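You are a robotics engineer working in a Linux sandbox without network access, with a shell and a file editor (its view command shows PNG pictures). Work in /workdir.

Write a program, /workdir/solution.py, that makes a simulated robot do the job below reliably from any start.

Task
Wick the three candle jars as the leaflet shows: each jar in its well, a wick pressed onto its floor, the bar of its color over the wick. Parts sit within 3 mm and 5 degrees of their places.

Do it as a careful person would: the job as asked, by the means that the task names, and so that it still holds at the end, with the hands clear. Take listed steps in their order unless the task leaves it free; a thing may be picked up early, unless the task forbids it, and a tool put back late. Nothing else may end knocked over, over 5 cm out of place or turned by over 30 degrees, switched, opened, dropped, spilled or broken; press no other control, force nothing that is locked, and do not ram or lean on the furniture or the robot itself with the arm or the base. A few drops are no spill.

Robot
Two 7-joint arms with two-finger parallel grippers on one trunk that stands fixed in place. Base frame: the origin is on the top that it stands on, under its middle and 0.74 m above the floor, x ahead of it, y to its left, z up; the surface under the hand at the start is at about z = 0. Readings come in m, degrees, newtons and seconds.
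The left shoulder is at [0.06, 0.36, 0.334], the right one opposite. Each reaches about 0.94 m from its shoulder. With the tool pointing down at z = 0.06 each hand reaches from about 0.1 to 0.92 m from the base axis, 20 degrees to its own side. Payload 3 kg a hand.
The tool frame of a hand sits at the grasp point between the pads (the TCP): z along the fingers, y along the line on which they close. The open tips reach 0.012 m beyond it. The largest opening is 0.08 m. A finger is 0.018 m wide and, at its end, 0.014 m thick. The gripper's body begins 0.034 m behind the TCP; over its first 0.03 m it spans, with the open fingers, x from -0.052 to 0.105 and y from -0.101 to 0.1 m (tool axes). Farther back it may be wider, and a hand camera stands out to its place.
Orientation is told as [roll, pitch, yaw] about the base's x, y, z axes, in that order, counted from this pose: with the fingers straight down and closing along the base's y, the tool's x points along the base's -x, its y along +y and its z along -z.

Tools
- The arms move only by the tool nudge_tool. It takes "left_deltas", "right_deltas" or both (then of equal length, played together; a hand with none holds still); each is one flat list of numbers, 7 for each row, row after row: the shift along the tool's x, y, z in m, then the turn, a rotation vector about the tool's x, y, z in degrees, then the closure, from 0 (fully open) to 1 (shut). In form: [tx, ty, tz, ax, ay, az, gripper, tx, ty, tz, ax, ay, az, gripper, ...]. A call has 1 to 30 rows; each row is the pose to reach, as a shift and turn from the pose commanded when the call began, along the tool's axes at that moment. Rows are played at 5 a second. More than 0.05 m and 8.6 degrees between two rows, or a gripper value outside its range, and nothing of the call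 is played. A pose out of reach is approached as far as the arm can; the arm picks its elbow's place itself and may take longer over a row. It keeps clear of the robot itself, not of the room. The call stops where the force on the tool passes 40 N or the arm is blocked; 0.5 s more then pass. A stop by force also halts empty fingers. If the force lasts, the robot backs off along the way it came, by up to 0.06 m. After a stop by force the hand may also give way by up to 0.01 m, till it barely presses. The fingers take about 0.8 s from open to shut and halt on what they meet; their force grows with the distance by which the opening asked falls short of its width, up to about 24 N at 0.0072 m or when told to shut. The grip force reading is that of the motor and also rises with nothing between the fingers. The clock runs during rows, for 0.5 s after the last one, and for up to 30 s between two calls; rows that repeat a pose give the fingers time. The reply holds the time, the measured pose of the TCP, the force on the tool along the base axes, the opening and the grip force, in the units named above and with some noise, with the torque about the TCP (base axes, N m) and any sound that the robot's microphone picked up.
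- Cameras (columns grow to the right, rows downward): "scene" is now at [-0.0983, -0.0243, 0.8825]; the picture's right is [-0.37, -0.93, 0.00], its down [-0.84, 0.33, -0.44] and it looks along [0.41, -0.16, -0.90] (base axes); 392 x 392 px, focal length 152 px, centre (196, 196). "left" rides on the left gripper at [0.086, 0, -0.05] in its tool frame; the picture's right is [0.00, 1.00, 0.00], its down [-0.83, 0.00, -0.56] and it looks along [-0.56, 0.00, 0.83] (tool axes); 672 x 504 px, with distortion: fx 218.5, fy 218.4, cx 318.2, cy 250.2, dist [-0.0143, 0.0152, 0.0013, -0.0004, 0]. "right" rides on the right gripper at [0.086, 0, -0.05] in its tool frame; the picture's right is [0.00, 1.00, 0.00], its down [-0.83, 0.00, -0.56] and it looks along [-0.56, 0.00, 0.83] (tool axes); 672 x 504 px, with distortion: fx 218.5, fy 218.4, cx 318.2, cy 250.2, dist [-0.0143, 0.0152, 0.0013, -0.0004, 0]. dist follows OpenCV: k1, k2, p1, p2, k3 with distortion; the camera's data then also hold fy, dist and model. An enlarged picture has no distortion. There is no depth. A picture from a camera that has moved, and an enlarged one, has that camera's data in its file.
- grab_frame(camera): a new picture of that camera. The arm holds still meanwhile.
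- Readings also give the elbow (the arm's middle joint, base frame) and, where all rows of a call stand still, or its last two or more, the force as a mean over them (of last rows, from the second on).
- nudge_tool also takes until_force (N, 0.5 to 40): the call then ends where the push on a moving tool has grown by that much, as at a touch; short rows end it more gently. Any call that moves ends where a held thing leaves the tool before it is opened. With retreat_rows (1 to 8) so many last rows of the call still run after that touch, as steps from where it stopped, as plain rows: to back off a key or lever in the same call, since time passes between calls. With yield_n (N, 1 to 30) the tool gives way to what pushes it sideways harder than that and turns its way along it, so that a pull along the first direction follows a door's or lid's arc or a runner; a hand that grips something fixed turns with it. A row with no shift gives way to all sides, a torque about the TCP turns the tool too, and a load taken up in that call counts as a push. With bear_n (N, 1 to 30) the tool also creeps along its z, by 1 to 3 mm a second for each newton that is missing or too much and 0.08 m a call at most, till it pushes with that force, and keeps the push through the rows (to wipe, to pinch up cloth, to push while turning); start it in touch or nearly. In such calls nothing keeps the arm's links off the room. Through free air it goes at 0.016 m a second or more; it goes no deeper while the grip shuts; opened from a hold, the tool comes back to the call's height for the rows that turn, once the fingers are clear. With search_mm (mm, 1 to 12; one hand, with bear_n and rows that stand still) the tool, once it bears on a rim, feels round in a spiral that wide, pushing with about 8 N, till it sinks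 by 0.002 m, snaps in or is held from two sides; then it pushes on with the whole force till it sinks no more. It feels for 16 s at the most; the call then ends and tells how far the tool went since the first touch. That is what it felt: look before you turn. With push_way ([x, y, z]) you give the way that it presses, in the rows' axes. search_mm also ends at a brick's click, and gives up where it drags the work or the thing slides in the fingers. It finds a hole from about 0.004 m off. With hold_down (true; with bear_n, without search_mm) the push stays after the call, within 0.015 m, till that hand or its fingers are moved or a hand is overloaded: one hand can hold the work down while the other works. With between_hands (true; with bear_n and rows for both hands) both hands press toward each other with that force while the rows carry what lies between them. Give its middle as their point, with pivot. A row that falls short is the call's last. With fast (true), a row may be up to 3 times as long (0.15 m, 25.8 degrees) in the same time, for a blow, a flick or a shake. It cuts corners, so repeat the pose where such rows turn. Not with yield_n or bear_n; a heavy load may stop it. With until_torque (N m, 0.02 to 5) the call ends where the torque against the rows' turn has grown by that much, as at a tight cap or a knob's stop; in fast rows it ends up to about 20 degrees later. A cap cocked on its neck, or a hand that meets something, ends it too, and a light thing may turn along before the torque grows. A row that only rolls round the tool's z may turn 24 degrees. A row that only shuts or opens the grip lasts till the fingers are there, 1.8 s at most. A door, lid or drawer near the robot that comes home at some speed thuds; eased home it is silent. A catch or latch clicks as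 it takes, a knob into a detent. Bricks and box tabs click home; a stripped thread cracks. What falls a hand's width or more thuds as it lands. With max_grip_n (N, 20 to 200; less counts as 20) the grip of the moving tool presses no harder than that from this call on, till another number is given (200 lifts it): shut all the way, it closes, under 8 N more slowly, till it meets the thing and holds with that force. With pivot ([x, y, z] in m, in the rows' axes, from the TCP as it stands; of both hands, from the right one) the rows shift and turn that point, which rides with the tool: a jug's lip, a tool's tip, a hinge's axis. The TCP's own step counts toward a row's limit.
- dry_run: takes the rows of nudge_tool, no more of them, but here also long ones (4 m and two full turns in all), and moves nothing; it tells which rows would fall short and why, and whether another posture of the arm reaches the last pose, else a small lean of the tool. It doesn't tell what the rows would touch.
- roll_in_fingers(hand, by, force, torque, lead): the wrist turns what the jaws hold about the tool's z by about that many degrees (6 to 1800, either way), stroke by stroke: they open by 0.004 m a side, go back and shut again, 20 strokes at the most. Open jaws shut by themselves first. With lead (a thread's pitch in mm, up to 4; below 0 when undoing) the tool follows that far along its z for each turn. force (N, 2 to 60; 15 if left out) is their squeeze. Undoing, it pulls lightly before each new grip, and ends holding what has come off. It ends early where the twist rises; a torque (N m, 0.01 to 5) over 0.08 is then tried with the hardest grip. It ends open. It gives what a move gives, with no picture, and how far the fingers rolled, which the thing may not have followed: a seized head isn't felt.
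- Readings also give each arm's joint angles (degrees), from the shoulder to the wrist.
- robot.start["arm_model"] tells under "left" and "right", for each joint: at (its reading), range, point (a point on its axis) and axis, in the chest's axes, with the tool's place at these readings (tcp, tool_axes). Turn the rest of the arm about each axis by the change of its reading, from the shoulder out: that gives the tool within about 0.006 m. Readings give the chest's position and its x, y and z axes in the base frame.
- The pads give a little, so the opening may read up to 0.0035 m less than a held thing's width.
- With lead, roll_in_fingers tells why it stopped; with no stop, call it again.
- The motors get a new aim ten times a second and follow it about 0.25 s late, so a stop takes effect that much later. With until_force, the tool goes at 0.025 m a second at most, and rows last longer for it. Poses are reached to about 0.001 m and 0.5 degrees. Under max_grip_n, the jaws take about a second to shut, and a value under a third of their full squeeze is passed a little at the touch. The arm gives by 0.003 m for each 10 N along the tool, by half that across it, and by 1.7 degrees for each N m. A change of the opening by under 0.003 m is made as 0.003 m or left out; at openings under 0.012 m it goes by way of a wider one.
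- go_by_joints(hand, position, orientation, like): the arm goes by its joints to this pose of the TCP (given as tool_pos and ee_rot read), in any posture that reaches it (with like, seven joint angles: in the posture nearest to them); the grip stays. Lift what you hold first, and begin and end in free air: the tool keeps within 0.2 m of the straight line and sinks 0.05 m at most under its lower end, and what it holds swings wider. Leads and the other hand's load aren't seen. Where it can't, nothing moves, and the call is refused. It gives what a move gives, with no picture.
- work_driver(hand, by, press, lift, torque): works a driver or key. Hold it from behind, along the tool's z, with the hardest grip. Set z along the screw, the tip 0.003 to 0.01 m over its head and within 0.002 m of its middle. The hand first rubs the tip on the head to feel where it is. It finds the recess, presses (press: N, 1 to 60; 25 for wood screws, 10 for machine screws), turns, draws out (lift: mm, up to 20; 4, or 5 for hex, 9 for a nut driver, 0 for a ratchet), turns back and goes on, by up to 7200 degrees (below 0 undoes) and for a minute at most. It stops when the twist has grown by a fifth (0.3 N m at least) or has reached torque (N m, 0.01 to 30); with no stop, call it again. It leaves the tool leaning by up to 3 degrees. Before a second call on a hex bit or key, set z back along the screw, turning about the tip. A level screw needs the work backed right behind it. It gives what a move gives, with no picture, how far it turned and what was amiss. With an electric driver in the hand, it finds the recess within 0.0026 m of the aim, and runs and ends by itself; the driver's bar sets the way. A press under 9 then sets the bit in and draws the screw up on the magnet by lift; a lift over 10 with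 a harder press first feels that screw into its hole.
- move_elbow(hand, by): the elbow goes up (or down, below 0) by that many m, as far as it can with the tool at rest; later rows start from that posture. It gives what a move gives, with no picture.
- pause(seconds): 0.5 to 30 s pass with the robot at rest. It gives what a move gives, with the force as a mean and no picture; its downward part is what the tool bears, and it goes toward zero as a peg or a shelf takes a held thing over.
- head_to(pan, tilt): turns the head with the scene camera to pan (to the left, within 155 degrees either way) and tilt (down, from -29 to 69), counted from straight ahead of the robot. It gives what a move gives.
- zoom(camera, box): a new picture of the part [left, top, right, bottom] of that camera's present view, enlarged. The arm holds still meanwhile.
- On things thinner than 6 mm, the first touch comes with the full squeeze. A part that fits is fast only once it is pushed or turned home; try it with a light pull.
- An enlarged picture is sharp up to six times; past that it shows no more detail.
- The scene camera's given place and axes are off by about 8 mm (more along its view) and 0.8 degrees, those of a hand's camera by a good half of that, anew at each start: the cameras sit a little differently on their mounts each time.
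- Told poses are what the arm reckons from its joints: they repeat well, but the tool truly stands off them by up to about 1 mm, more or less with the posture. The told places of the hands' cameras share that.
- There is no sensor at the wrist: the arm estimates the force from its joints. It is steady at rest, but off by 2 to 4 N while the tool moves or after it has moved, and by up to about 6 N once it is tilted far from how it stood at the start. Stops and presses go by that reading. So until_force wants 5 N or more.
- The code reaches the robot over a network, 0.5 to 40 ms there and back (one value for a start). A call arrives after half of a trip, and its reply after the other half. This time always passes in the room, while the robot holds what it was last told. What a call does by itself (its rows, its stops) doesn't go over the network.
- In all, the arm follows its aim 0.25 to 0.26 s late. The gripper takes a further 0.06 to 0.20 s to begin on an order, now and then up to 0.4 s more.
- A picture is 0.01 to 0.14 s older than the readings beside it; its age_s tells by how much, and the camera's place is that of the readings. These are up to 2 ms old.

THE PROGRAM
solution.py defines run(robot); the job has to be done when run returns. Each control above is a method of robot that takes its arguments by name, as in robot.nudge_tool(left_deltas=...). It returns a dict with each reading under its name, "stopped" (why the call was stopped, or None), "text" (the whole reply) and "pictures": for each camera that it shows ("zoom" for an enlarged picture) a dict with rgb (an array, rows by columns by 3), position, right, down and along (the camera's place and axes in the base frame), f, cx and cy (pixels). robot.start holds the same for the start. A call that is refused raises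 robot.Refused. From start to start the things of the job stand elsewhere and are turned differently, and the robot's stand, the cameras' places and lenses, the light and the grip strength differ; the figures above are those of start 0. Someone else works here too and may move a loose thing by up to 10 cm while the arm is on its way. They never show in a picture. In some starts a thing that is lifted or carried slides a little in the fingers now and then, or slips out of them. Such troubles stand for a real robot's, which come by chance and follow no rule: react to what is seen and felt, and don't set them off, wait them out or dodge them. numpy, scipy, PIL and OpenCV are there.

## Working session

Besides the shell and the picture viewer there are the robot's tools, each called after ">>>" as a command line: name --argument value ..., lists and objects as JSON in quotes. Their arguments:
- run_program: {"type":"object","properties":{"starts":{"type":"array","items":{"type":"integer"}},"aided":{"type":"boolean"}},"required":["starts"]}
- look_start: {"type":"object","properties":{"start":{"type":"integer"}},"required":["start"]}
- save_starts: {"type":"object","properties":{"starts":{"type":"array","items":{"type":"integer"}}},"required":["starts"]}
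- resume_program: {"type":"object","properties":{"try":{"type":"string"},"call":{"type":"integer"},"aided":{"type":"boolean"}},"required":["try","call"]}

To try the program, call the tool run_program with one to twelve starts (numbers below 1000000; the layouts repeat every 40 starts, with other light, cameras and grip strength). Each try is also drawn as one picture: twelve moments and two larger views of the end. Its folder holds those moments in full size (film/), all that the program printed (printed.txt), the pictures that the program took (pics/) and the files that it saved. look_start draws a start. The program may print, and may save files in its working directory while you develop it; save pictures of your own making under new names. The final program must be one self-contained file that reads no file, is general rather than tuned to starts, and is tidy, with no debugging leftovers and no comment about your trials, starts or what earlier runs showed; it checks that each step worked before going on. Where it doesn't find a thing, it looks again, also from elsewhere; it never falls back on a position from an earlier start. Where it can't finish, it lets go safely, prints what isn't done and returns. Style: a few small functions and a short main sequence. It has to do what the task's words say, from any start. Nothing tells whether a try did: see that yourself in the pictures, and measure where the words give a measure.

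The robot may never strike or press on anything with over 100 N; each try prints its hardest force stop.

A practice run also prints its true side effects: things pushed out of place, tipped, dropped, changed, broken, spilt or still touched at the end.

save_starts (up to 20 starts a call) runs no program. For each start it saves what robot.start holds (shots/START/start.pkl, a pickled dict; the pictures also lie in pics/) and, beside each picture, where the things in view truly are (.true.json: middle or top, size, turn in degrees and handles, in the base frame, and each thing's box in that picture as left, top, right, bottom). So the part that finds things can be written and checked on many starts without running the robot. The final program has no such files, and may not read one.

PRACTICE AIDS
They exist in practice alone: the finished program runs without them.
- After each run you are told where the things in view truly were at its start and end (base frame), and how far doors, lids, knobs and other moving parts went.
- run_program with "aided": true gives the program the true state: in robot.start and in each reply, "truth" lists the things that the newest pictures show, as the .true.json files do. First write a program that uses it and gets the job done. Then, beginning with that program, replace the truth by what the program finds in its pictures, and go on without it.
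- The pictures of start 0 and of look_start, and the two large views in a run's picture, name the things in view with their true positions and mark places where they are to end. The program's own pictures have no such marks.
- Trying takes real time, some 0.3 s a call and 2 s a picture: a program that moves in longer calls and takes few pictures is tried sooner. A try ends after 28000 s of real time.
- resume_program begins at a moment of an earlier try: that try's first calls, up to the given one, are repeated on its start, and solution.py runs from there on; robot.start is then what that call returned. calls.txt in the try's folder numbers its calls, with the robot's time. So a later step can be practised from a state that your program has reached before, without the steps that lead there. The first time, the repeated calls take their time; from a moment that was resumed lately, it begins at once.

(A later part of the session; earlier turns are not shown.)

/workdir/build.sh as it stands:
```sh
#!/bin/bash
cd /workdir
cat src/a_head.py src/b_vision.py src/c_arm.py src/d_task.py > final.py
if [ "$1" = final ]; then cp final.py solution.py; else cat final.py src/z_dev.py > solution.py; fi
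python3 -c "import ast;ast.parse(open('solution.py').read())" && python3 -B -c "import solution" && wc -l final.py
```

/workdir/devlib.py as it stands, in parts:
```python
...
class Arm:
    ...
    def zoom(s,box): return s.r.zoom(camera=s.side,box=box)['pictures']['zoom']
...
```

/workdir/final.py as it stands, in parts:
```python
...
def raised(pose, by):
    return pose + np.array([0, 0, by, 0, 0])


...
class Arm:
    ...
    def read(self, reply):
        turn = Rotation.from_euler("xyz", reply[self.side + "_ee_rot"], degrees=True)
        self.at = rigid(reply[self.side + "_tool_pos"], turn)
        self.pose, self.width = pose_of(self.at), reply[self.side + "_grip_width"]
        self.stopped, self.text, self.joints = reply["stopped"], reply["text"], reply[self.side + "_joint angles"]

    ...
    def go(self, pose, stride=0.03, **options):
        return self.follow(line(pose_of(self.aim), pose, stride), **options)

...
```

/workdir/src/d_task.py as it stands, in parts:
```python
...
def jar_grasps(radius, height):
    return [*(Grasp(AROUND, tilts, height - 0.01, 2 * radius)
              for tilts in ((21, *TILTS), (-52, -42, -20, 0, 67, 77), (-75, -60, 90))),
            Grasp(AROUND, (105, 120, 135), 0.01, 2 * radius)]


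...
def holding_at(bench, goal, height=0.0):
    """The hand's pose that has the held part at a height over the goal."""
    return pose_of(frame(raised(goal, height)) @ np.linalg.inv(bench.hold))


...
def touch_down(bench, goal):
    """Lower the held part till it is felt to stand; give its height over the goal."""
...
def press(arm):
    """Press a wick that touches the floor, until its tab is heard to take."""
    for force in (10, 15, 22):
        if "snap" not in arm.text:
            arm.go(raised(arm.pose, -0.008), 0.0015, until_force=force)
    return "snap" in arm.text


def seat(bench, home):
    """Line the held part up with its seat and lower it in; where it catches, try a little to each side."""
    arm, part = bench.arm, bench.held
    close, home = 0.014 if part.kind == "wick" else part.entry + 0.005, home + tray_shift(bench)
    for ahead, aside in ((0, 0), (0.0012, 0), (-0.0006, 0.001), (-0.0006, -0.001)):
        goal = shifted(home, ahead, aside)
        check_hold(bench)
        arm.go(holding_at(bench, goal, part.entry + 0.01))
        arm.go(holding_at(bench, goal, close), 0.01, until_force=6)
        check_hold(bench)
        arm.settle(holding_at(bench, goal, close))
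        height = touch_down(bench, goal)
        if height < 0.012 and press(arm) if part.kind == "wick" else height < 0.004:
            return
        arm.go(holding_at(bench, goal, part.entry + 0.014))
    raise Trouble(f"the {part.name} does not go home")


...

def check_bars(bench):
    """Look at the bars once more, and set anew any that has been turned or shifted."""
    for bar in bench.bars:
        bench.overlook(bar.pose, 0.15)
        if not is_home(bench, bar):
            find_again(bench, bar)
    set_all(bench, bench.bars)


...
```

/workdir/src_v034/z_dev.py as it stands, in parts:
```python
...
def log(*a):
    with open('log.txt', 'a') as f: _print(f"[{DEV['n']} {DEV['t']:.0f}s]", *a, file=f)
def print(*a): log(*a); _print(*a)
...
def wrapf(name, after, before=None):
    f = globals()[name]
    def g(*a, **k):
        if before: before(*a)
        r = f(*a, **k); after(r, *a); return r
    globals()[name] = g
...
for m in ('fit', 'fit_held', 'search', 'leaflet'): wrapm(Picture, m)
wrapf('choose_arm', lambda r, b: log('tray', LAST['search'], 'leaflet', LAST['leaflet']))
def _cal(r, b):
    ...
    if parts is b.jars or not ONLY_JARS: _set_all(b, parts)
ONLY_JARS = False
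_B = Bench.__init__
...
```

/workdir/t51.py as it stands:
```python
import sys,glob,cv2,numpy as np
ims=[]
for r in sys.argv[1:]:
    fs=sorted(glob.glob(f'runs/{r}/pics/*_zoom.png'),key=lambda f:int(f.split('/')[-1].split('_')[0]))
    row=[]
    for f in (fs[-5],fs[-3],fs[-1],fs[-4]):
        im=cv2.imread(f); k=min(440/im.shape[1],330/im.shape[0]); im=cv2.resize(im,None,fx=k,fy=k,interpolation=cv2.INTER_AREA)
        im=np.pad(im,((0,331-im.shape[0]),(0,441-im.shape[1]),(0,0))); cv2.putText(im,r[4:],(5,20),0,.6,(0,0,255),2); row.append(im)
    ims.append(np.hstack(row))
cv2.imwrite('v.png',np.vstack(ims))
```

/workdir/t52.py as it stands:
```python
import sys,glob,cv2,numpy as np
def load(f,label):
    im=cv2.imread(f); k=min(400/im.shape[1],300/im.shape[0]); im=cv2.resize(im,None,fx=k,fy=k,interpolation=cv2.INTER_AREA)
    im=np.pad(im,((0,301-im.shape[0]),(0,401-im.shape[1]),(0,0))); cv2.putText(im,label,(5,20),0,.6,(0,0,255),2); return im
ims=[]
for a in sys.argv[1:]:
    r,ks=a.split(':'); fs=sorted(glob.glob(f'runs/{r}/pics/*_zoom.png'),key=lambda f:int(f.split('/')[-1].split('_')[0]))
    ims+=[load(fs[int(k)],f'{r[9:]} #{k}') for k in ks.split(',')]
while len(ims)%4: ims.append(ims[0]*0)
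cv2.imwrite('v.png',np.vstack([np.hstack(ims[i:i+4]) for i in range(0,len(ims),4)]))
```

```bash
cd /workdir && python3 t51.py 047_start2132 && sed -i "s/log('tray', LAST\['search'\], 'leaflet', LAST\['leaflet'\])/log('tray', LAST['search'], 'leaflet', LAST['leaflet'])/" src/z_dev.py && ./build.sh && cat lg.sh
```

```text
1274 final.py
#!/bin/bash
# lg.sh RUN startpattern count width
grep -v "dry\|hold slide\|calib\|force on the tool\|survey\|seated" runs/$1/log.txt | awk "/${2:-tray}/{f=1} f" | sed 's/  */ /g; s/polar \[[^]]*\] //; s/\(merit -\?0\.[0-9][0-9][0-9][0-9]\)[0-9]*/\1/; s/ hold \[.*//' | cut -c1-${4:-150} | head -${3:-50}
```

View /workdir/v.png

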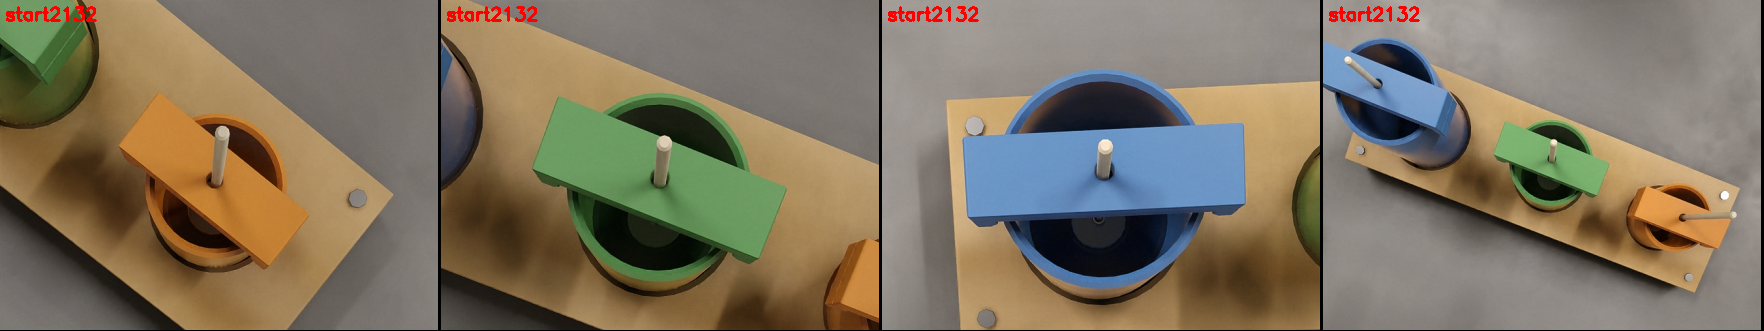

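>>> run_program --starts '[2189,2047,2079,1009]' --aided true

```text
start 2189: the program ran to its end; ended at 322 s after 289 calls; force stops 0; side effects: none; picture: runs/048_start2189/film.png
truly, at the start (base frame, m): orange candle jar middle [0.332, -0.153, 0.023], turned -84.0 degrees; orange centering bar middle [0.634, -0.609, 0.008], turned 155.0 degrees; green candle jar middle [0.217, -0.036, 0.029], turned -33.0 degrees; green centering bar middle [0.415, -0.263, 0.008], turned 1.0 degrees; blue candle jar middle [0.039, -0.159, 0.035], turned 147.0 degrees; blue centering bar middle [0.715, -0.29, 0.008], turned 95.0 degrees; wick middle [0.524, -0.392, 0.052], turned -19.0 degrees; wick middle [0.576, -0.41, 0.052], turned -19.0 degrees; wick middle [0.627, -0.428, 0.052], turned -19.0 degrees; leaflet middle [0.559, -0.032, 0.133], turned -50.0 degrees; wick holder middle [0.576, -0.41, 0.007], turned -19.0 degrees
truly, at the end (base frame, m): orange candle jar middle [0.238, -0.221, 0.033], turned -54.0 degrees; orange centering bar middle [0.238, -0.22, 0.057], turned 135.0 degrees; green candle jar middle [0.302, -0.285, 0.039], turned -78.0 degrees; green centering bar middle [0.302, -0.284, 0.069], turned -45.0 degrees; blue candle jar middle [0.37, -0.353, 0.045], turned 132.0 degrees; blue centering bar middle [0.371, -0.354, 0.081], turned 135.0 degrees; wick middle [0.37, -0.353, 0.063], turned -19.0 degrees; wick middle [0.238, -0.221, 0.063], turned 27.0 degrees; wick middle [0.302, -0.285, 0.063], turned -4.0 degrees; wick holder middle [0.576, -0.41, 0.007], turned -19.0 degrees; leaflet middle [0.559, -0.032, 0.133], turned -50.0 degrees
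All three jars are wicked.

start 2047: the program ran to its end; ended at 322 s after 279 calls; force stops 0; side effects: none; picture: runs/048_start2047/film.png
truly, at the start (base frame, m): orange candle jar middle [0.248, -0.099, 0.023], turned -118.0 degrees; orange centering bar middle [0.48, -0.232, 0.008], turned -112.0 degrees; green candle jar middle [0.158, 0.034, 0.029], turned -87.0 degrees; green centering bar middle [0.378, -0.555, 0.008], turned 167.0 degrees; blue candle jar middle [0.025, -0.166, 0.035], turned -77.0 degrees; blue centering bar middle [0.358, -0.157, 0.008], turned 88.0 degrees; wick middle [0.537, -0.446, 0.052], turned -18.0 degrees; wick middle [0.589, -0.463, 0.052], turned -18.0 degrees; wick middle [0.642, -0.48, 0.052], turned -18.0 degrees; leaflet middle [0.493, 0.038, 0.133], turned -31.0 degrees; wick holder middle [0.589, -0.463, 0.007], turned -18.0 degrees
truly, at the end (base frame, m): orange candle jar middle [0.238, -0.222, 0.033], turned -118.0 degrees; orange centering bar middle [0.238, -0.221, 0.057], turned -45.0 degrees; green candle jar middle [0.302, -0.285, 0.039], turned -147.0 degrees; green centering bar middle [0.302, -0.285, 0.069], turned -46.0 degrees; blue candle jar middle [0.371, -0.354, 0.045], turned -92.0 degrees; blue centering bar middle [0.371, -0.354, 0.081], turned 135.0 degrees; wick middle [0.371, -0.354, 0.063], turned -3.0 degrees; wick middle [0.238, -0.222, 0.063], turned 42.0 degrees; wick middle [0.302, -0.285, 0.063], turned 11.0 degrees; wick holder middle [0.589, -0.463, 0.007], turned -18.0 degrees; leaflet middle [0.493, 0.038, 0.133], turned -31.0 degrees
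All three jars are wicked.

start 2079: the program ran to its end; ended at 306 s after 274 calls; force stops 0; side effects: none; picture: runs/048_start2079/film.png
truly, at the start (base frame, m): orange candle jar middle [0.217, 0.023, 0.023], turned -25.0 degrees; orange centering bar middle [0.392, -0.123, 0.008], turned -129.0 degrees; green candle jar middle [0.096, -0.059, 0.029], turned 169.0 degrees; green centering bar middle [0.452, -0.255, 0.008], turned -86.0 degrees; blue candle jar middle [0.316, -0.188, 0.035], turned 143.0 degrees; blue centering bar middle [0.293, -0.066, 0.008], turned 61.0 degrees; wick middle [0.427, -0.39, 0.052], turned -83.0 degrees; wick middle [0.434, -0.445, 0.052], turned -83.0 degrees; wick middle [0.442, -0.499, 0.052], turned -83.0 degrees; leaflet middle [0.578, -0.056, 0.133], turned -48.0 degrees; wick holder middle [0.434, -0.445, 0.007], turned -83.0 degrees
truly, at the end (base frame, m): orange candle jar middle [0.204, -0.185, 0.033], turned -55.0 degrees; orange centering bar middle [0.203, -0.186, 0.057], turned 136.0 degrees; green candle jar middle [0.267, -0.249, 0.039], turned -100.0 degrees; green centering bar middle [0.267, -0.25, 0.069], turned -45.0 degrees; blue candle jar middle [0.335, -0.318, 0.045], turned 114.0 degrees; blue centering bar middle [0.335, -0.319, 0.081], turned 135.0 degrees; wick middle [0.335, -0.318, 0.063], turned -68.0 degrees; wick middle [0.204, -0.185, 0.063], turned -23.0 degrees; wick middle [0.267, -0.249, 0.063], turned -38.0 degrees; wick holder middle [0.434, -0.445, 0.007], turned -83.0 degrees; leaflet middle [0.578, -0.056, 0.133], turned -48.0 degrees
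All three jars are wicked.

start 1009: the program ran to its end; ended at 337 s after 305 calls; force stops 0; side effects: none; picture: runs/048_start1009/film.png
truly, at the start (base frame, m): orange candle jar middle [0.343, -0.195, 0.023], turned 17.0 degrees; orange centering bar middle [0.463, -0.295, 0.008], turned -71.0 degrees; green candle jar middle [0.232, -0.067, 0.029], turned -84.0 degrees; green centering bar middle [0.515, -0.23, 0.008], turned -90.0 degrees; blue candle jar middle [0.154, 0.112, 0.035], turned 85.0 degrees; blue centering bar middle [0.622, -0.423, 0.008], turned -8.0 degrees; wick middle [0.498, -0.434, 0.052], turned -41.0 degrees; wick middle [0.54, -0.471, 0.052], turned -41.0 degrees; wick middle [0.581, -0.507, 0.052], turned -41.0 degrees; leaflet middle [0.554, -0.022, 0.133], turned -37.0 degrees; wick holder middle [0.54, -0.471, 0.007], turned -41.0 degrees
truly, at the end (base frame, m): orange candle jar middle [0.238, -0.221, 0.033], turned 47.0 degrees; orange centering bar middle [0.239, -0.221, 0.057], turned -45.0 degrees; green candle jar middle [0.301, -0.285, 0.039], turned -130.0 degrees; green centering bar middle [0.302, -0.284, 0.069], turned -45.0 degrees; blue candle jar middle [0.371, -0.354, 0.045], turned 10.0 degrees; blue centering bar middle [0.371, -0.353, 0.081], turned -45.0 degrees; wick middle [0.371, -0.354, 0.063], turned -27.0 degrees; wick middle [0.238, -0.221, 0.063], turned 19.0 degrees; wick middle [0.301, -0.285, 0.063], turned -12.0 degrees; wick holder middle [0.54, -0.471, 0.007], turned -41.0 degrees; leaflet middle [0.554, -0.022, 0.133], turned -37.0 degrees
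Trying again: the arm was held up on its way (stopped in row 6 (right hand): the held thing left the tool; the commanded pose is now the measured one).
All three jars are wicked.
```

```bash
cd /workdir && ./build.sh final && cat > t57.py <<'E'
import sys,glob,cv2,numpy as np
def load(f,label):
    im=cv2.imread(f); k=min(240/im.shape[1],180/im.shape[0]); im=cv2.resize(im,None,fx=k,fy=k,interpolation=cv2.INTER_AREA)
    im=np.pad(im,((0,181-im.shape[0]),(0,241-im.shape[1]),(0,0))); cv2.putText(im,label,(5,16),0,.5,(0,0,255),2); return im
r,a,b=sys.argv[1],int(sys.argv[2]),int(sys.argv[3])
fs=sorted(glob.glob(f'runs/{r}/pics/*_zoom.png'),key=lambda f:int(f.split('/')[-1].split('_')[0]))
ims=[load(fs[k],f'#{k}') for k in range(a,min(b,len(fs)))]
while len(ims)%8: ims.append(ims[0]*0)
cv2.imwrite('v.png',np.vstack([np.hstack(ims[i:i+8]) for i in range(0,len(ims),8)]))
E
python3 t57.py 047_start2189 28 76
```

```text
1274 final.py
```

View /workdir/v.png

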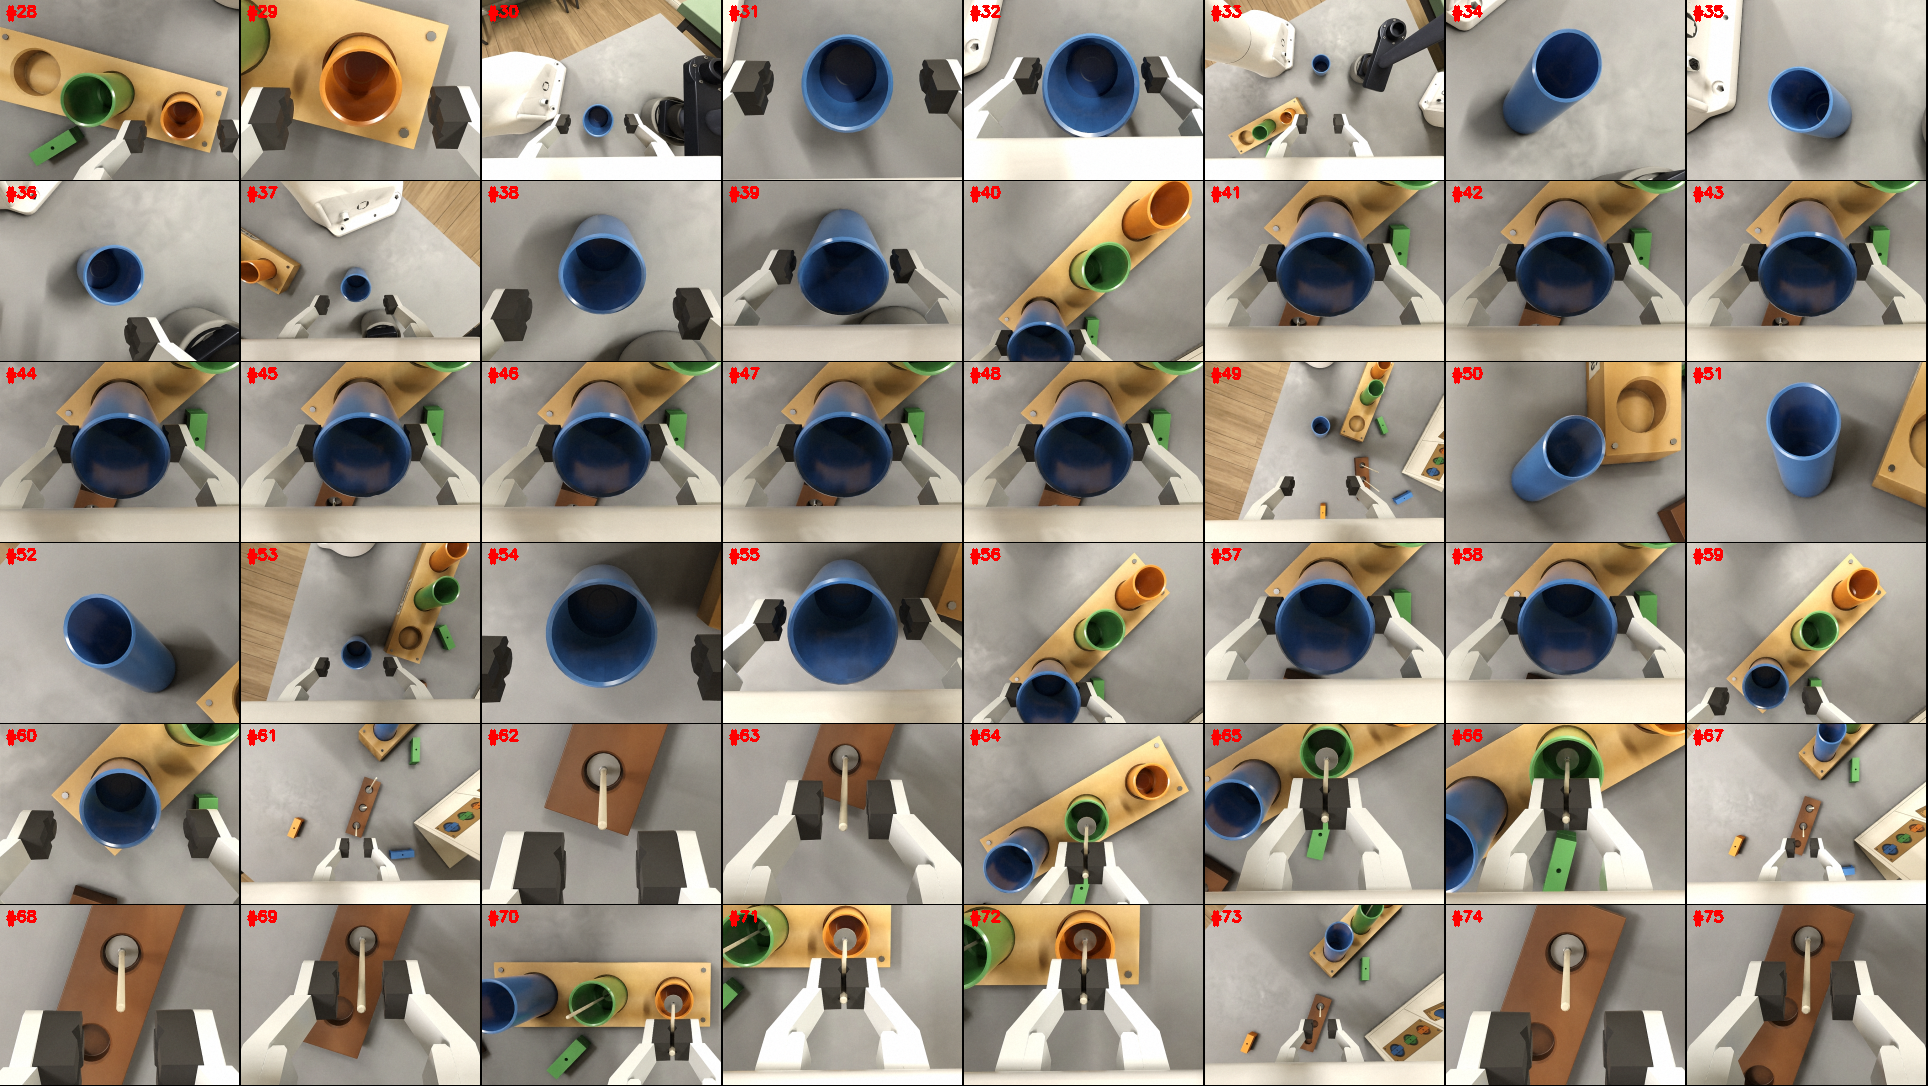

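```bash
cd /workdir && for r in 047_start2189; do awk '$4=="zoom"{z++; printf "%s(#%d) ", $0, z-1; printf "\n"; next} {print}' runs/$r/calls.txt | awk '/#39\)/{f=1} /#46\)/{f=0} f' | tr '\n' ';'; done; echo; python3 t57.py 047_start2047 20 68
```

```text
117 183.8 s zoom(#39) ;118 184.6 s nudge_tool;119 186.0 s nudge_tool;120 187.1 s nudge_tool;121 187.6 s dry_run;122 190.3 s nudge_tool;123 193.1 s nudge_tool;124 193.1 s zoom(#40) ;125 193.3 s zoom(#41) ;126 195.2 s nudge_tool;127 195.9 s nudge_tool;128 195.9 s zoom(#42) ;129 197.9 s nudge_tool;130 199.4 s nudge_tool;131 200.1 s nudge_tool;132 200.1 s zoom(#43) ;133 202.0 s nudge_tool;134 202.7 s nudge_tool;135 202.7 s zoom(#44) ;136 204.4 s nudge_tool;137 205.2 s nudge_tool;138 205.9 s nudge_tool;139 207.2 s nudge_tool;140 207.9 s nudge_tool;141 207.9 s zoom(#45) ;142 209.8 s nudge_tool;143 210.5 s nudge_tool;
```

View /workdir/v.png

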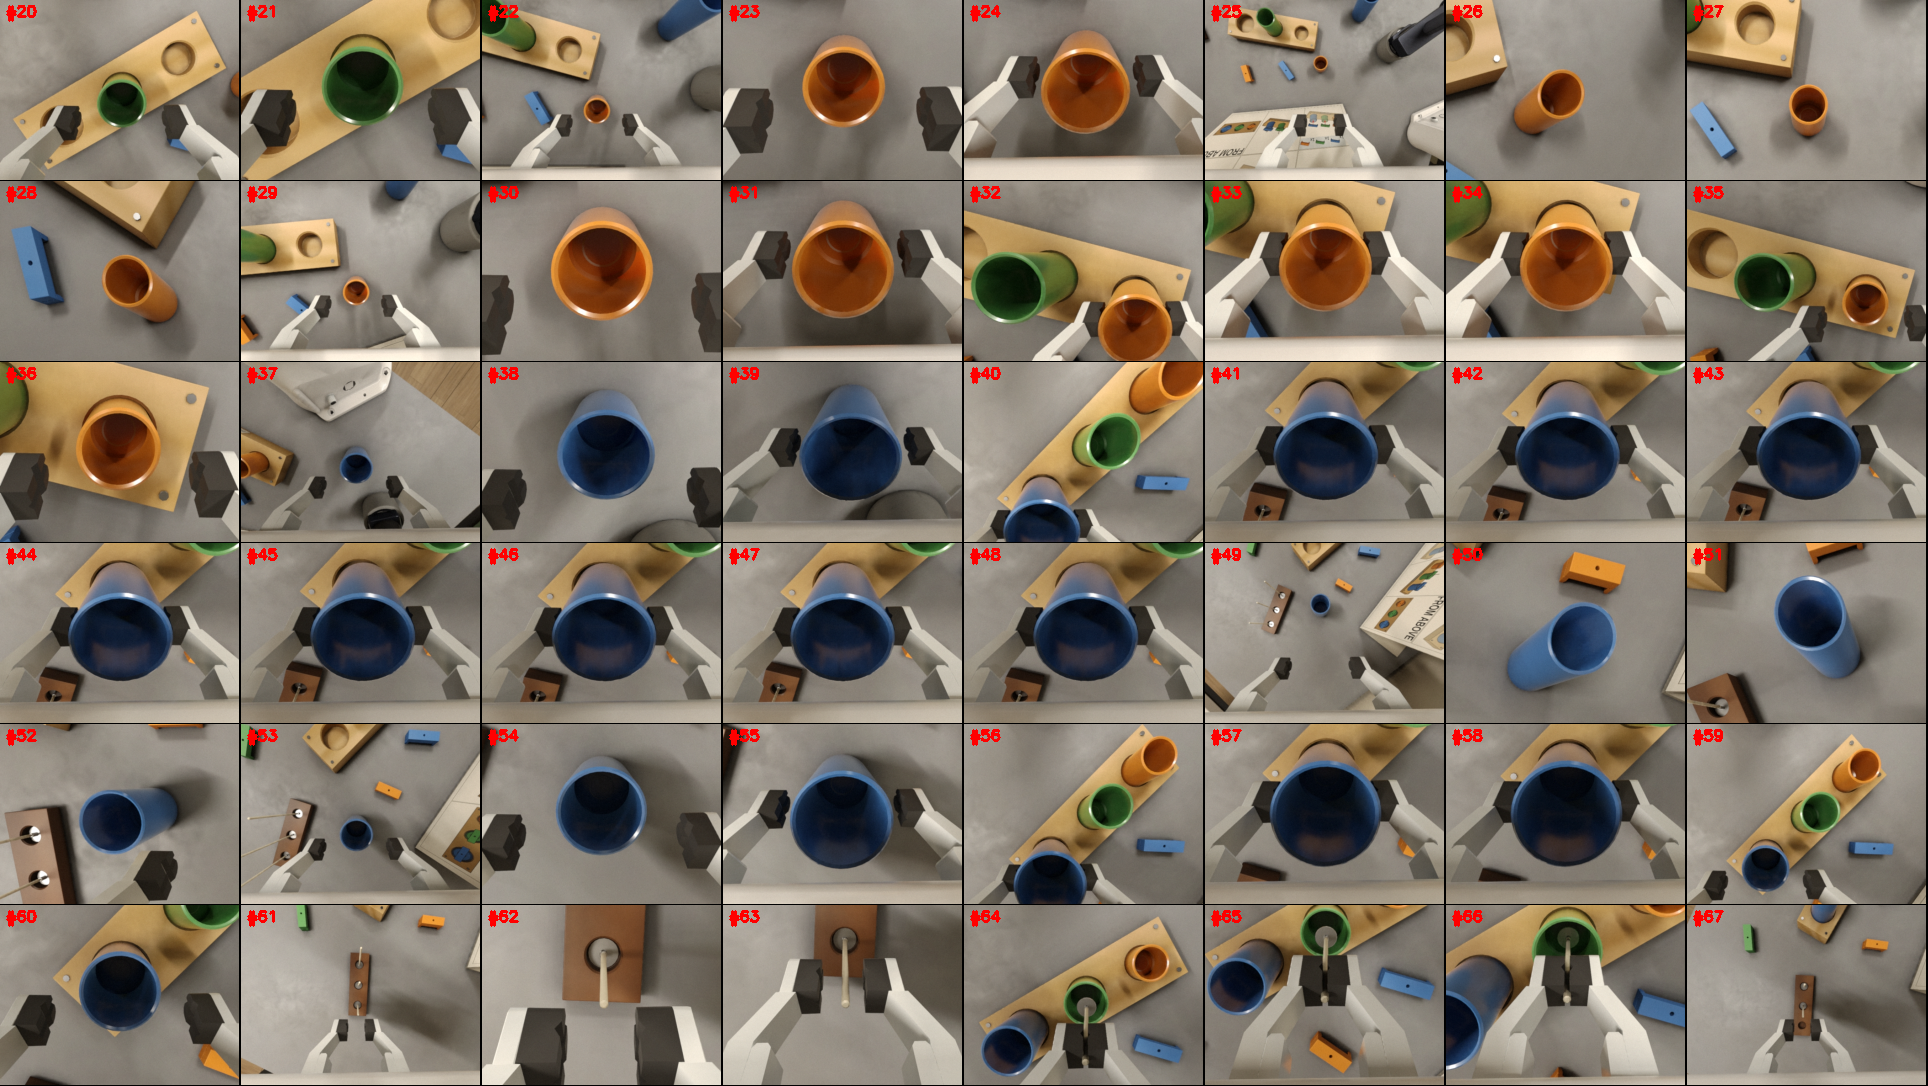

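```bash
cd /workdir && cat > solution.py <<'E'
def run(robot):
    s = robot.start
    print(s['text'][:700])
    d = robot.zoom(camera='right', box=[150, 100, 500, 450])
    for t in d['truth']:
        if 'blue candle' in t['name']: print(t)
E
```

```text
(no output)
```

>>> resume_program --try "047_start2189" --call 130 --aided true

```text
start 2189: the program ran to its end; ended at 199 s after 1 calls; force stops 0; side effects: pour jar blue is still touched; picture: runs/049_start2189/film.png
truly, at the start (base frame, m): orange candle jar middle [0.332, -0.153, 0.023], turned -84.0 degrees; orange centering bar middle [0.634, -0.609, 0.008], turned 155.0 degrees; green candle jar middle [0.217, -0.036, 0.029], turned -33.0 degrees; green centering bar middle [0.415, -0.263, 0.008], turned 1.0 degrees; blue candle jar middle [0.039, -0.159, 0.035], turned 147.0 degrees; blue centering bar middle [0.715, -0.29, 0.008], turned 95.0 degrees; wick middle [0.524, -0.392, 0.052], turned -19.0 degrees; wick middle [0.576, -0.41, 0.052], turned -19.0 degrees; wick middle [0.627, -0.428, 0.052], turned -19.0 degrees; leaflet middle [0.559, -0.032, 0.133], turned -50.0 degrees; wick holder middle [0.576, -0.41, 0.007], turned -19.0 degrees
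truly, at the end (base frame, m): orange candle jar middle [0.238, -0.221, 0.033], turned -54.0 degrees; green candle jar middle [0.302, -0.285, 0.039], turned -78.0 degrees; green centering bar middle [0.415, -0.263, 0.008], turned 1.0 degrees; blue candle jar middle [0.37, -0.353, 0.055], turned 65.0 degrees; blue centering bar middle [0.715, -0.29, 0.008], turned 95.0 degrees; wick middle [0.524, -0.392, 0.052], turned -19.0 degrees; wick middle [0.576, -0.41, 0.052], turned -19.0 degrees; wick middle [0.627, -0.428, 0.052], turned -19.0 degrees; wick holder middle [0.576, -0.41, 0.007], turned -19.0 degrees; leaflet middle [0.559, -0.032, 0.133], turned -50.0 degrees
time_s: 199.4
left_tool_pos: [0.2497, 0.3095, 0.6599]
left_ee_rot: [0.0, 0.0, 0.0]
left_wrist_force: [-1.6, -0.2, -0.8]
left_wrist_torque: [-0.07, -0.12, -0.08]
left_grip_width: 0.08
left_grasp_force: 0.0
left_joint angles: [29.5, -49.3, -5.0, 108.9, -4.4, 120.2, 24.1]
left_elbow: [-0.0981, 0.458, 0.6021]
right_tool_pos: [0.3688, -0.3528, 0.0804]
right_ee_rot: [0.1, 21.4, 0.3]
right_wrist_force: [0.3, -1.1, -1.3]
right_wrist_torque: [0.12, -0.04, 0.0]
right_grip_width: 0.0566
right_grasp_force: 34.2
right_joint angles: [-45.0, 5.4, 44.6, 157.8, -5.9, 39.9, 5.1]
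right_elbow: [0.164, -0.3819, 0.6431]
right joints allow a turn about the tool's z of: [110.0, -250.0]
chest position: [0.0, -0.0001
{'name': 'blue candle jar', 'centre': [0.37, -0.353, 0.055], 'size': [0.057, 0.057, 0.07], 'yaw': 65.0, 'tilt': 0, 'foot_top_z': [0.02, 0.091]}
```

```bash
cd /workdir && cat > solution.py <<'E'
import numpy as np
def run(robot):
    s = robot.start
    print(s['stopped'], '|', s['text'][700:1500])
    print([j['range'] for j in s['arm_model']['right']['joints']] if 'arm_model' in s and 'joints' in s['arm_model']['right'] else str(s.get('arm_model'))[:600])
    t = np.radians(21.4)
    down = np.array([-np.sin(t), 0, np.cos(t)])
    def mv(d, n, **k):
        rows = [[*(down * d * (i + 1) / n), 0, 0, 0, 1] for i in range(n)]
        r = robot.nudge_tool(right_deltas=np.ravel(rows).tolist(), **k)
        print(d, k, r['right_tool_pos'], r['right_wrist_force'], r['right_joint angles'], r['stopped'])
    mv(-0.02, 1); mv(0.009, 1, until_force=6); mv(0.015, 4, until_force=7); mv(0.012, 8, until_force=6); mv(0.004, 3, until_force=6)
E
```

```text
(no output)
```

>>> resume_program --try "047_start2189" --call 130 --aided true

```text
start 2189: the program ran to its end; ended at 205 s after 5 calls; force stops 0; side effects: pour jar blue is still touched; picture: runs/050_start2189/film.png
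truly, at the start (base frame, m): orange candle jar middle [0.332, -0.153, 0.023], turned -84.0 degrees; orange centering bar middle [0.634, -0.609, 0.008], turned 155.0 degrees; green candle jar middle [0.217, -0.036, 0.029], turned -33.0 degrees; green centering bar middle [0.415, -0.263, 0.008], turned 1.0 degrees; blue candle jar middle [0.039, -0.159, 0.035], turned 147.0 degrees; blue centering bar middle [0.715, -0.29, 0.008], turned 95.0 degrees; wick middle [0.524, -0.392, 0.052], turned -19.0 degrees; wick middle [0.576, -0.41, 0.052], turned -19.0 degrees; wick middle [0.627, -0.428, 0.052], turned -19.0 degrees; leaflet middle [0.559, -0.032, 0.133], turned -50.0 degrees; wick holder middle [0.576, -0.41, 0.007], turned -19.0 degrees
truly, at the end (base frame, m): orange candle jar middle [0.238, -0.221, 0.033], turned -54.0 degrees; orange centering bar middle [0.634, -0.609, 0.008], turned 155.0 degrees; green candle jar middle [0.302, -0.285, 0.039], turned -78.0 degrees; green centering bar middle [0.415, -0.263, 0.008], turned 1.0 degrees; blue candle jar middle [0.37, -0.353, 0.049], turned 64.0 degrees; blue centering bar middle [0.715, -0.29, 0.008], turned 95.0 degrees; wick middle [0.524, -0.392, 0.052], turned -19.0 degrees; wick middle [0.576, -0.41, 0.052], turned -19.0 degrees; wick middle [0.627, -0.428, 0.052], turned -19.0 degrees; wick holder middle [0.576, -0.41, 0.007], turned -19.0 degrees; leaflet middle [0.559, -0.032, 0.133], turned -50.0 degrees
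stopped in row 4 (right hand): the force on the tool changed by as much as was asked; the commanded pose now lies on the row's line, as far along as the tool got | , 0.334]
chest axes: [[1.0, 0.0, 0.0], [0.0, 1.0, 0.0], [0.0, 0.0, 1.0]]
head pan, tilt: [-13.5, 64.1]
stopped in row 4 (right hand): the force on the tool changed by as much as was asked; the commanded pose now lies on the row's line, as far along as the tool got
{'left': {'at': [34.72, 33.28, 4.04, 78.61, -2.38, 68.14, 38.98], 'range': [[-164.0, 164.0], [-99.0, 99.0], [-164.0, 164.0], [6.0, 174.0], [-164.0, 164.0], [-33.0, 179.0], [-209.0, 119.0]], 'point': [[0.06, 0.36, 0.0], [0.06, 0.36, 0.0], [0.2025, 0.2612, 0.2642], [0.2558, 0.2173, 0.219], [0.5589, -0.0236, 0.1529], [0.5589, -0.0236, 0.1529], [0.6274, -0.079, 0.046]], 'axis': [[0.0, 0.0, -1.0], [0.5695, 0.822, 0.0], [-0.4511, 0.3125, -0.836], [0.6164, 0.7865, -0.0386], [-0.7218, 0.584, 0.3715], [0.629, 0.7774, -0.0001], [-0.0007, 0.0007, 1.0]], 'slides': [False, False, False, False, False, False
-0.02 {} [0.3679, -0.3526, 0.1004] [-1.3, -0.4, -2.2] [-44.8, -0.4, 46.1, 158.3, 1.1, 43.4, 0.0] None
0.009 {'until_force': 6} [0.368, -0.3528, 0.0908] [-0.3, 0.0, -1.5] [-45.0, 2.2, 45.5, 158.2, -2.0, 41.4, 2.2] None
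0.015 {'until_force': 7} [0.3681, -0.3528, 0.0808] [-0.9, 0.1, -1.8] [-44.7, 5.0, 44.4, 158.1, -5.4, 39.7, 4.7] stopped in row 4 (right hand): the force on the tool changed by as much as was asked; the commanded pose now lies on the row's line, as far along as the tool got
0.012 {'until_force': 6} [0.3684, -0.3533, 0.0755] [1.3, -0.4, -2.8] [-44.4, 6.4, 43.6, 158.2, -7.3, 38.2, 6.2] stopped in row 6 (right hand): the force on the tool changed by as much as was asked; the commanded pose now lies on the row's line, as far along as the tool got
0.004 {'until_force': 6} [0.3685, -0.353, 0.0739] [1.4, -1.3, -2.5] [-44.2, 7.0, 43.2, 157.9, -8.1, 38.3, 7.0] stopped in row 3 (right hand): the force on the tool changed by as much as was asked; the commanded pose now lies on the row's line, as far along as the tool got
```

```bash
cd /workdir && python3 - <<'E'
s=open('src/d_task.py').read()
s=s.replace('''def seat(bench, home):''','''def feel_on(arm, seated):
    """Whether the hand gets down to a pose; the force reading can jump in free air, so go on while it still sinks."""
    for _ in range(4):
        before = arm.pose[2]
        if before > seated[2] + 0.003:
            arm.go(raised(seated, -0.004), 0.0015, until_force=6)
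        if arm.pose[2] > before - 0.0008:
            break
    return arm.pose[2] < seated[2] + 0.004


def seat(bench, home):''')
s=s.replace('''        height = touch_down(bench, goal)
        if height < 0.012 and press(arm) if part.kind == "wick" else height < 0.004:
            return
''','''        is_in = touch_down(bench, goal) < 0.012
        if is_in and (press(arm) if part.kind == "wick" else feel_on(arm, holding_at(bench, goal))):
            return
''')
open('src/d_task.py','w').write(s)
E
./build.sh && sed -i 's/((21, \*TILTS), (-52/((21,), (-52/; s/^ONLY_JARS = False/ONLY_JARS = True/; s/^        check_bars(bench)$/        pass/' solution.py && cat >> solution.py <<'E'
wrapf('touch_down', lambda r, b, goal: log('touch at %.1f mm' % (r * 1000), b.arm.joints))
wrapf('feel_on', lambda r, a, s: log('felt on to %.1f mm' % ((a.pose[2] - s[2]) * 1000), r))
E
python3 t52.py 032_start1029:13,14,15,16 033_start1009:13,14,15,16 047_start2079:22,23,24,25
```

```text
1285 final.py
```

View /workdir/v.png

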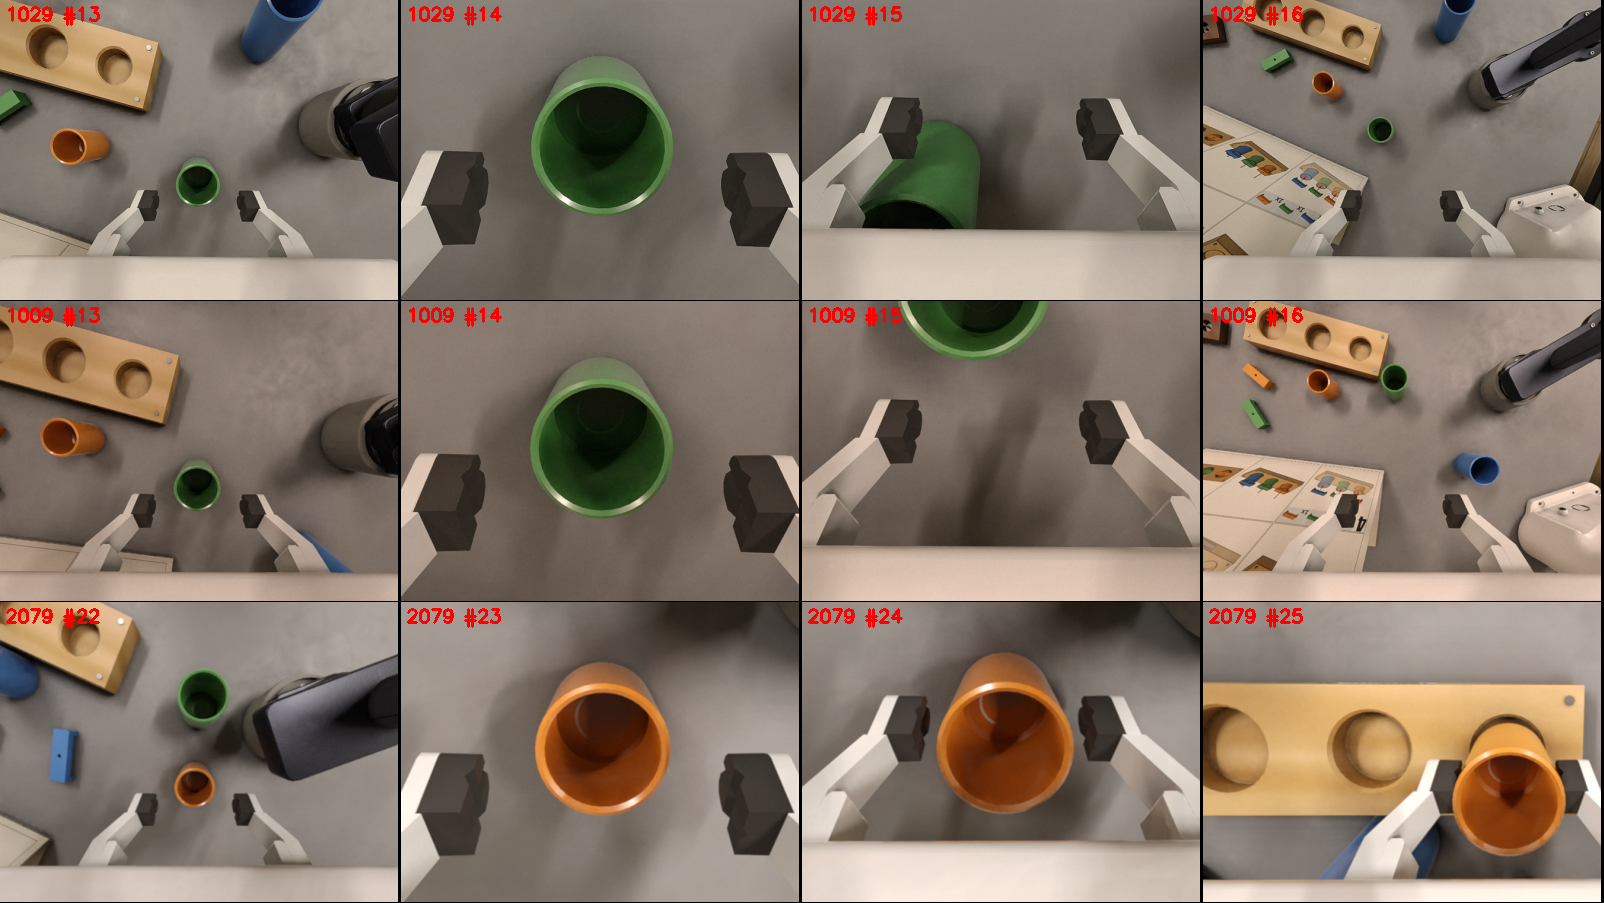

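>>> run_program --starts '[2047,2189]' --aided true

```text
start 2047: the program ran to its end; ended at 597 s after 504 calls; force stops 0; side effects: none; picture: runs/051_start2047/film.png
truly, at the start (base frame, m): orange candle jar middle [0.248, -0.099, 0.023], turned -118.0 degrees; orange centering bar middle [0.48, -0.232, 0.008], turned -112.0 degrees; green candle jar middle [0.158, 0.034, 0.029], turned -87.0 degrees; green centering bar middle [0.378, -0.555, 0.008], turned 167.0 degrees; blue candle jar middle [0.025, -0.166, 0.035], turned -77.0 degrees; blue centering bar middle [0.358, -0.157, 0.008], turned 88.0 degrees; wick middle [0.537, -0.446, 0.052], turned -18.0 degrees; wick middle [0.589, -0.463, 0.052], turned -18.0 degrees; wick middle [0.642, -0.48, 0.052], turned -18.0 degrees; leaflet middle [0.493, 0.038, 0.133], turned -31.0 degrees; wick holder middle [0.589, -0.463, 0.007], turned -18.0 degrees
truly, at the end (base frame, m): orange candle jar middle [0.238, -0.221, 0.033], turned -118.0 degrees; orange centering bar middle [0.48, -0.232, 0.008], turned -112.0 degrees; green candle jar middle [0.302, -0.285, 0.039], turned -147.0 degrees; green centering bar middle [0.378, -0.555, 0.008], turned 167.0 degrees; blue candle jar middle [0.371, -0.353, 0.045], turned 176.0 degrees; blue centering bar middle [0.358, -0.157, 0.008], turned 88.0 degrees; wick middle [0.537, -0.446, 0.052], turned -18.0 degrees; wick middle [0.589, -0.463, 0.052], turned -18.0 degrees; wick middle [0.642, -0.48, 0.052], turned -18.0 degrees; wick holder middle [0.589, -0.463, 0.007], turned -18.0 degrees; leaflet middle [0.493, 0.038, 0.133], turned -31.0 degrees
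Trying again: the blue jar does not go home.
Trying again: the blue jar is not in the fingers.
Trying again: the blue jar does not go home.
Trying again: the blue jar does not go home.
Trying again: the blue jar does not go home.
Trying again: the blue jar does not go home.
Trying again: the blue jar does not go home.
All three jars are wicked.

start 2189: the program ran to its end; ended at 131 s after 116 calls; force stops 0; side effects: none; picture: runs/051_start2189/film.png
truly, at the start (base frame, m): orange candle jar middle [0.332, -0.153, 0.023], turned -84.0 degrees; orange centering bar middle [0.634, -0.609, 0.008], turned 155.0 degrees; green candle jar middle [0.217, -0.036, 0.029], turned -33.0 degrees; green centering bar middle [0.415, -0.263, 0.008], turned 1.0 degrees; blue candle jar middle [0.039, -0.159, 0.035], turned 147.0 degrees; blue centering bar middle [0.715, -0.29, 0.008], turned 95.0 degrees; wick middle [0.524, -0.392, 0.052], turned -19.0 degrees; wick middle [0.576, -0.41, 0.052], turned -19.0 degrees; wick middle [0.627, -0.428, 0.052], turned -19.0 degrees; leaflet middle [0.559, -0.032, 0.133], turned -50.0 degrees; wick holder middle [0.576, -0.41, 0.007], turned -19.0 degrees
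truly, at the end (base frame, m): orange candle jar middle [0.239, -0.221, 0.033], turned -52.0 degrees; green candle jar middle [0.302, -0.285, 0.039], turned -78.0 degrees; green centering bar middle [0.415, -0.263, 0.008], turned 1.0 degrees; blue candle jar middle [0.371, -0.353, 0.045], turned 72.0 degrees; blue centering bar middle [0.715, -0.29, 0.008], turned 95.0 degrees; wick middle [0.524, -0.392, 0.052], turned -19.0 degrees; wick middle [0.576, -0.41, 0.052], turned -19.0 degrees; wick middle [0.627, -0.428, 0.052], turned -19.0 degrees; wick holder middle [0.576, -0.41, 0.007], turned -19.0 degrees; leaflet middle [0.559, -0.032, 0.133], turned -50.0 degrees
All three jars are wicked.
```

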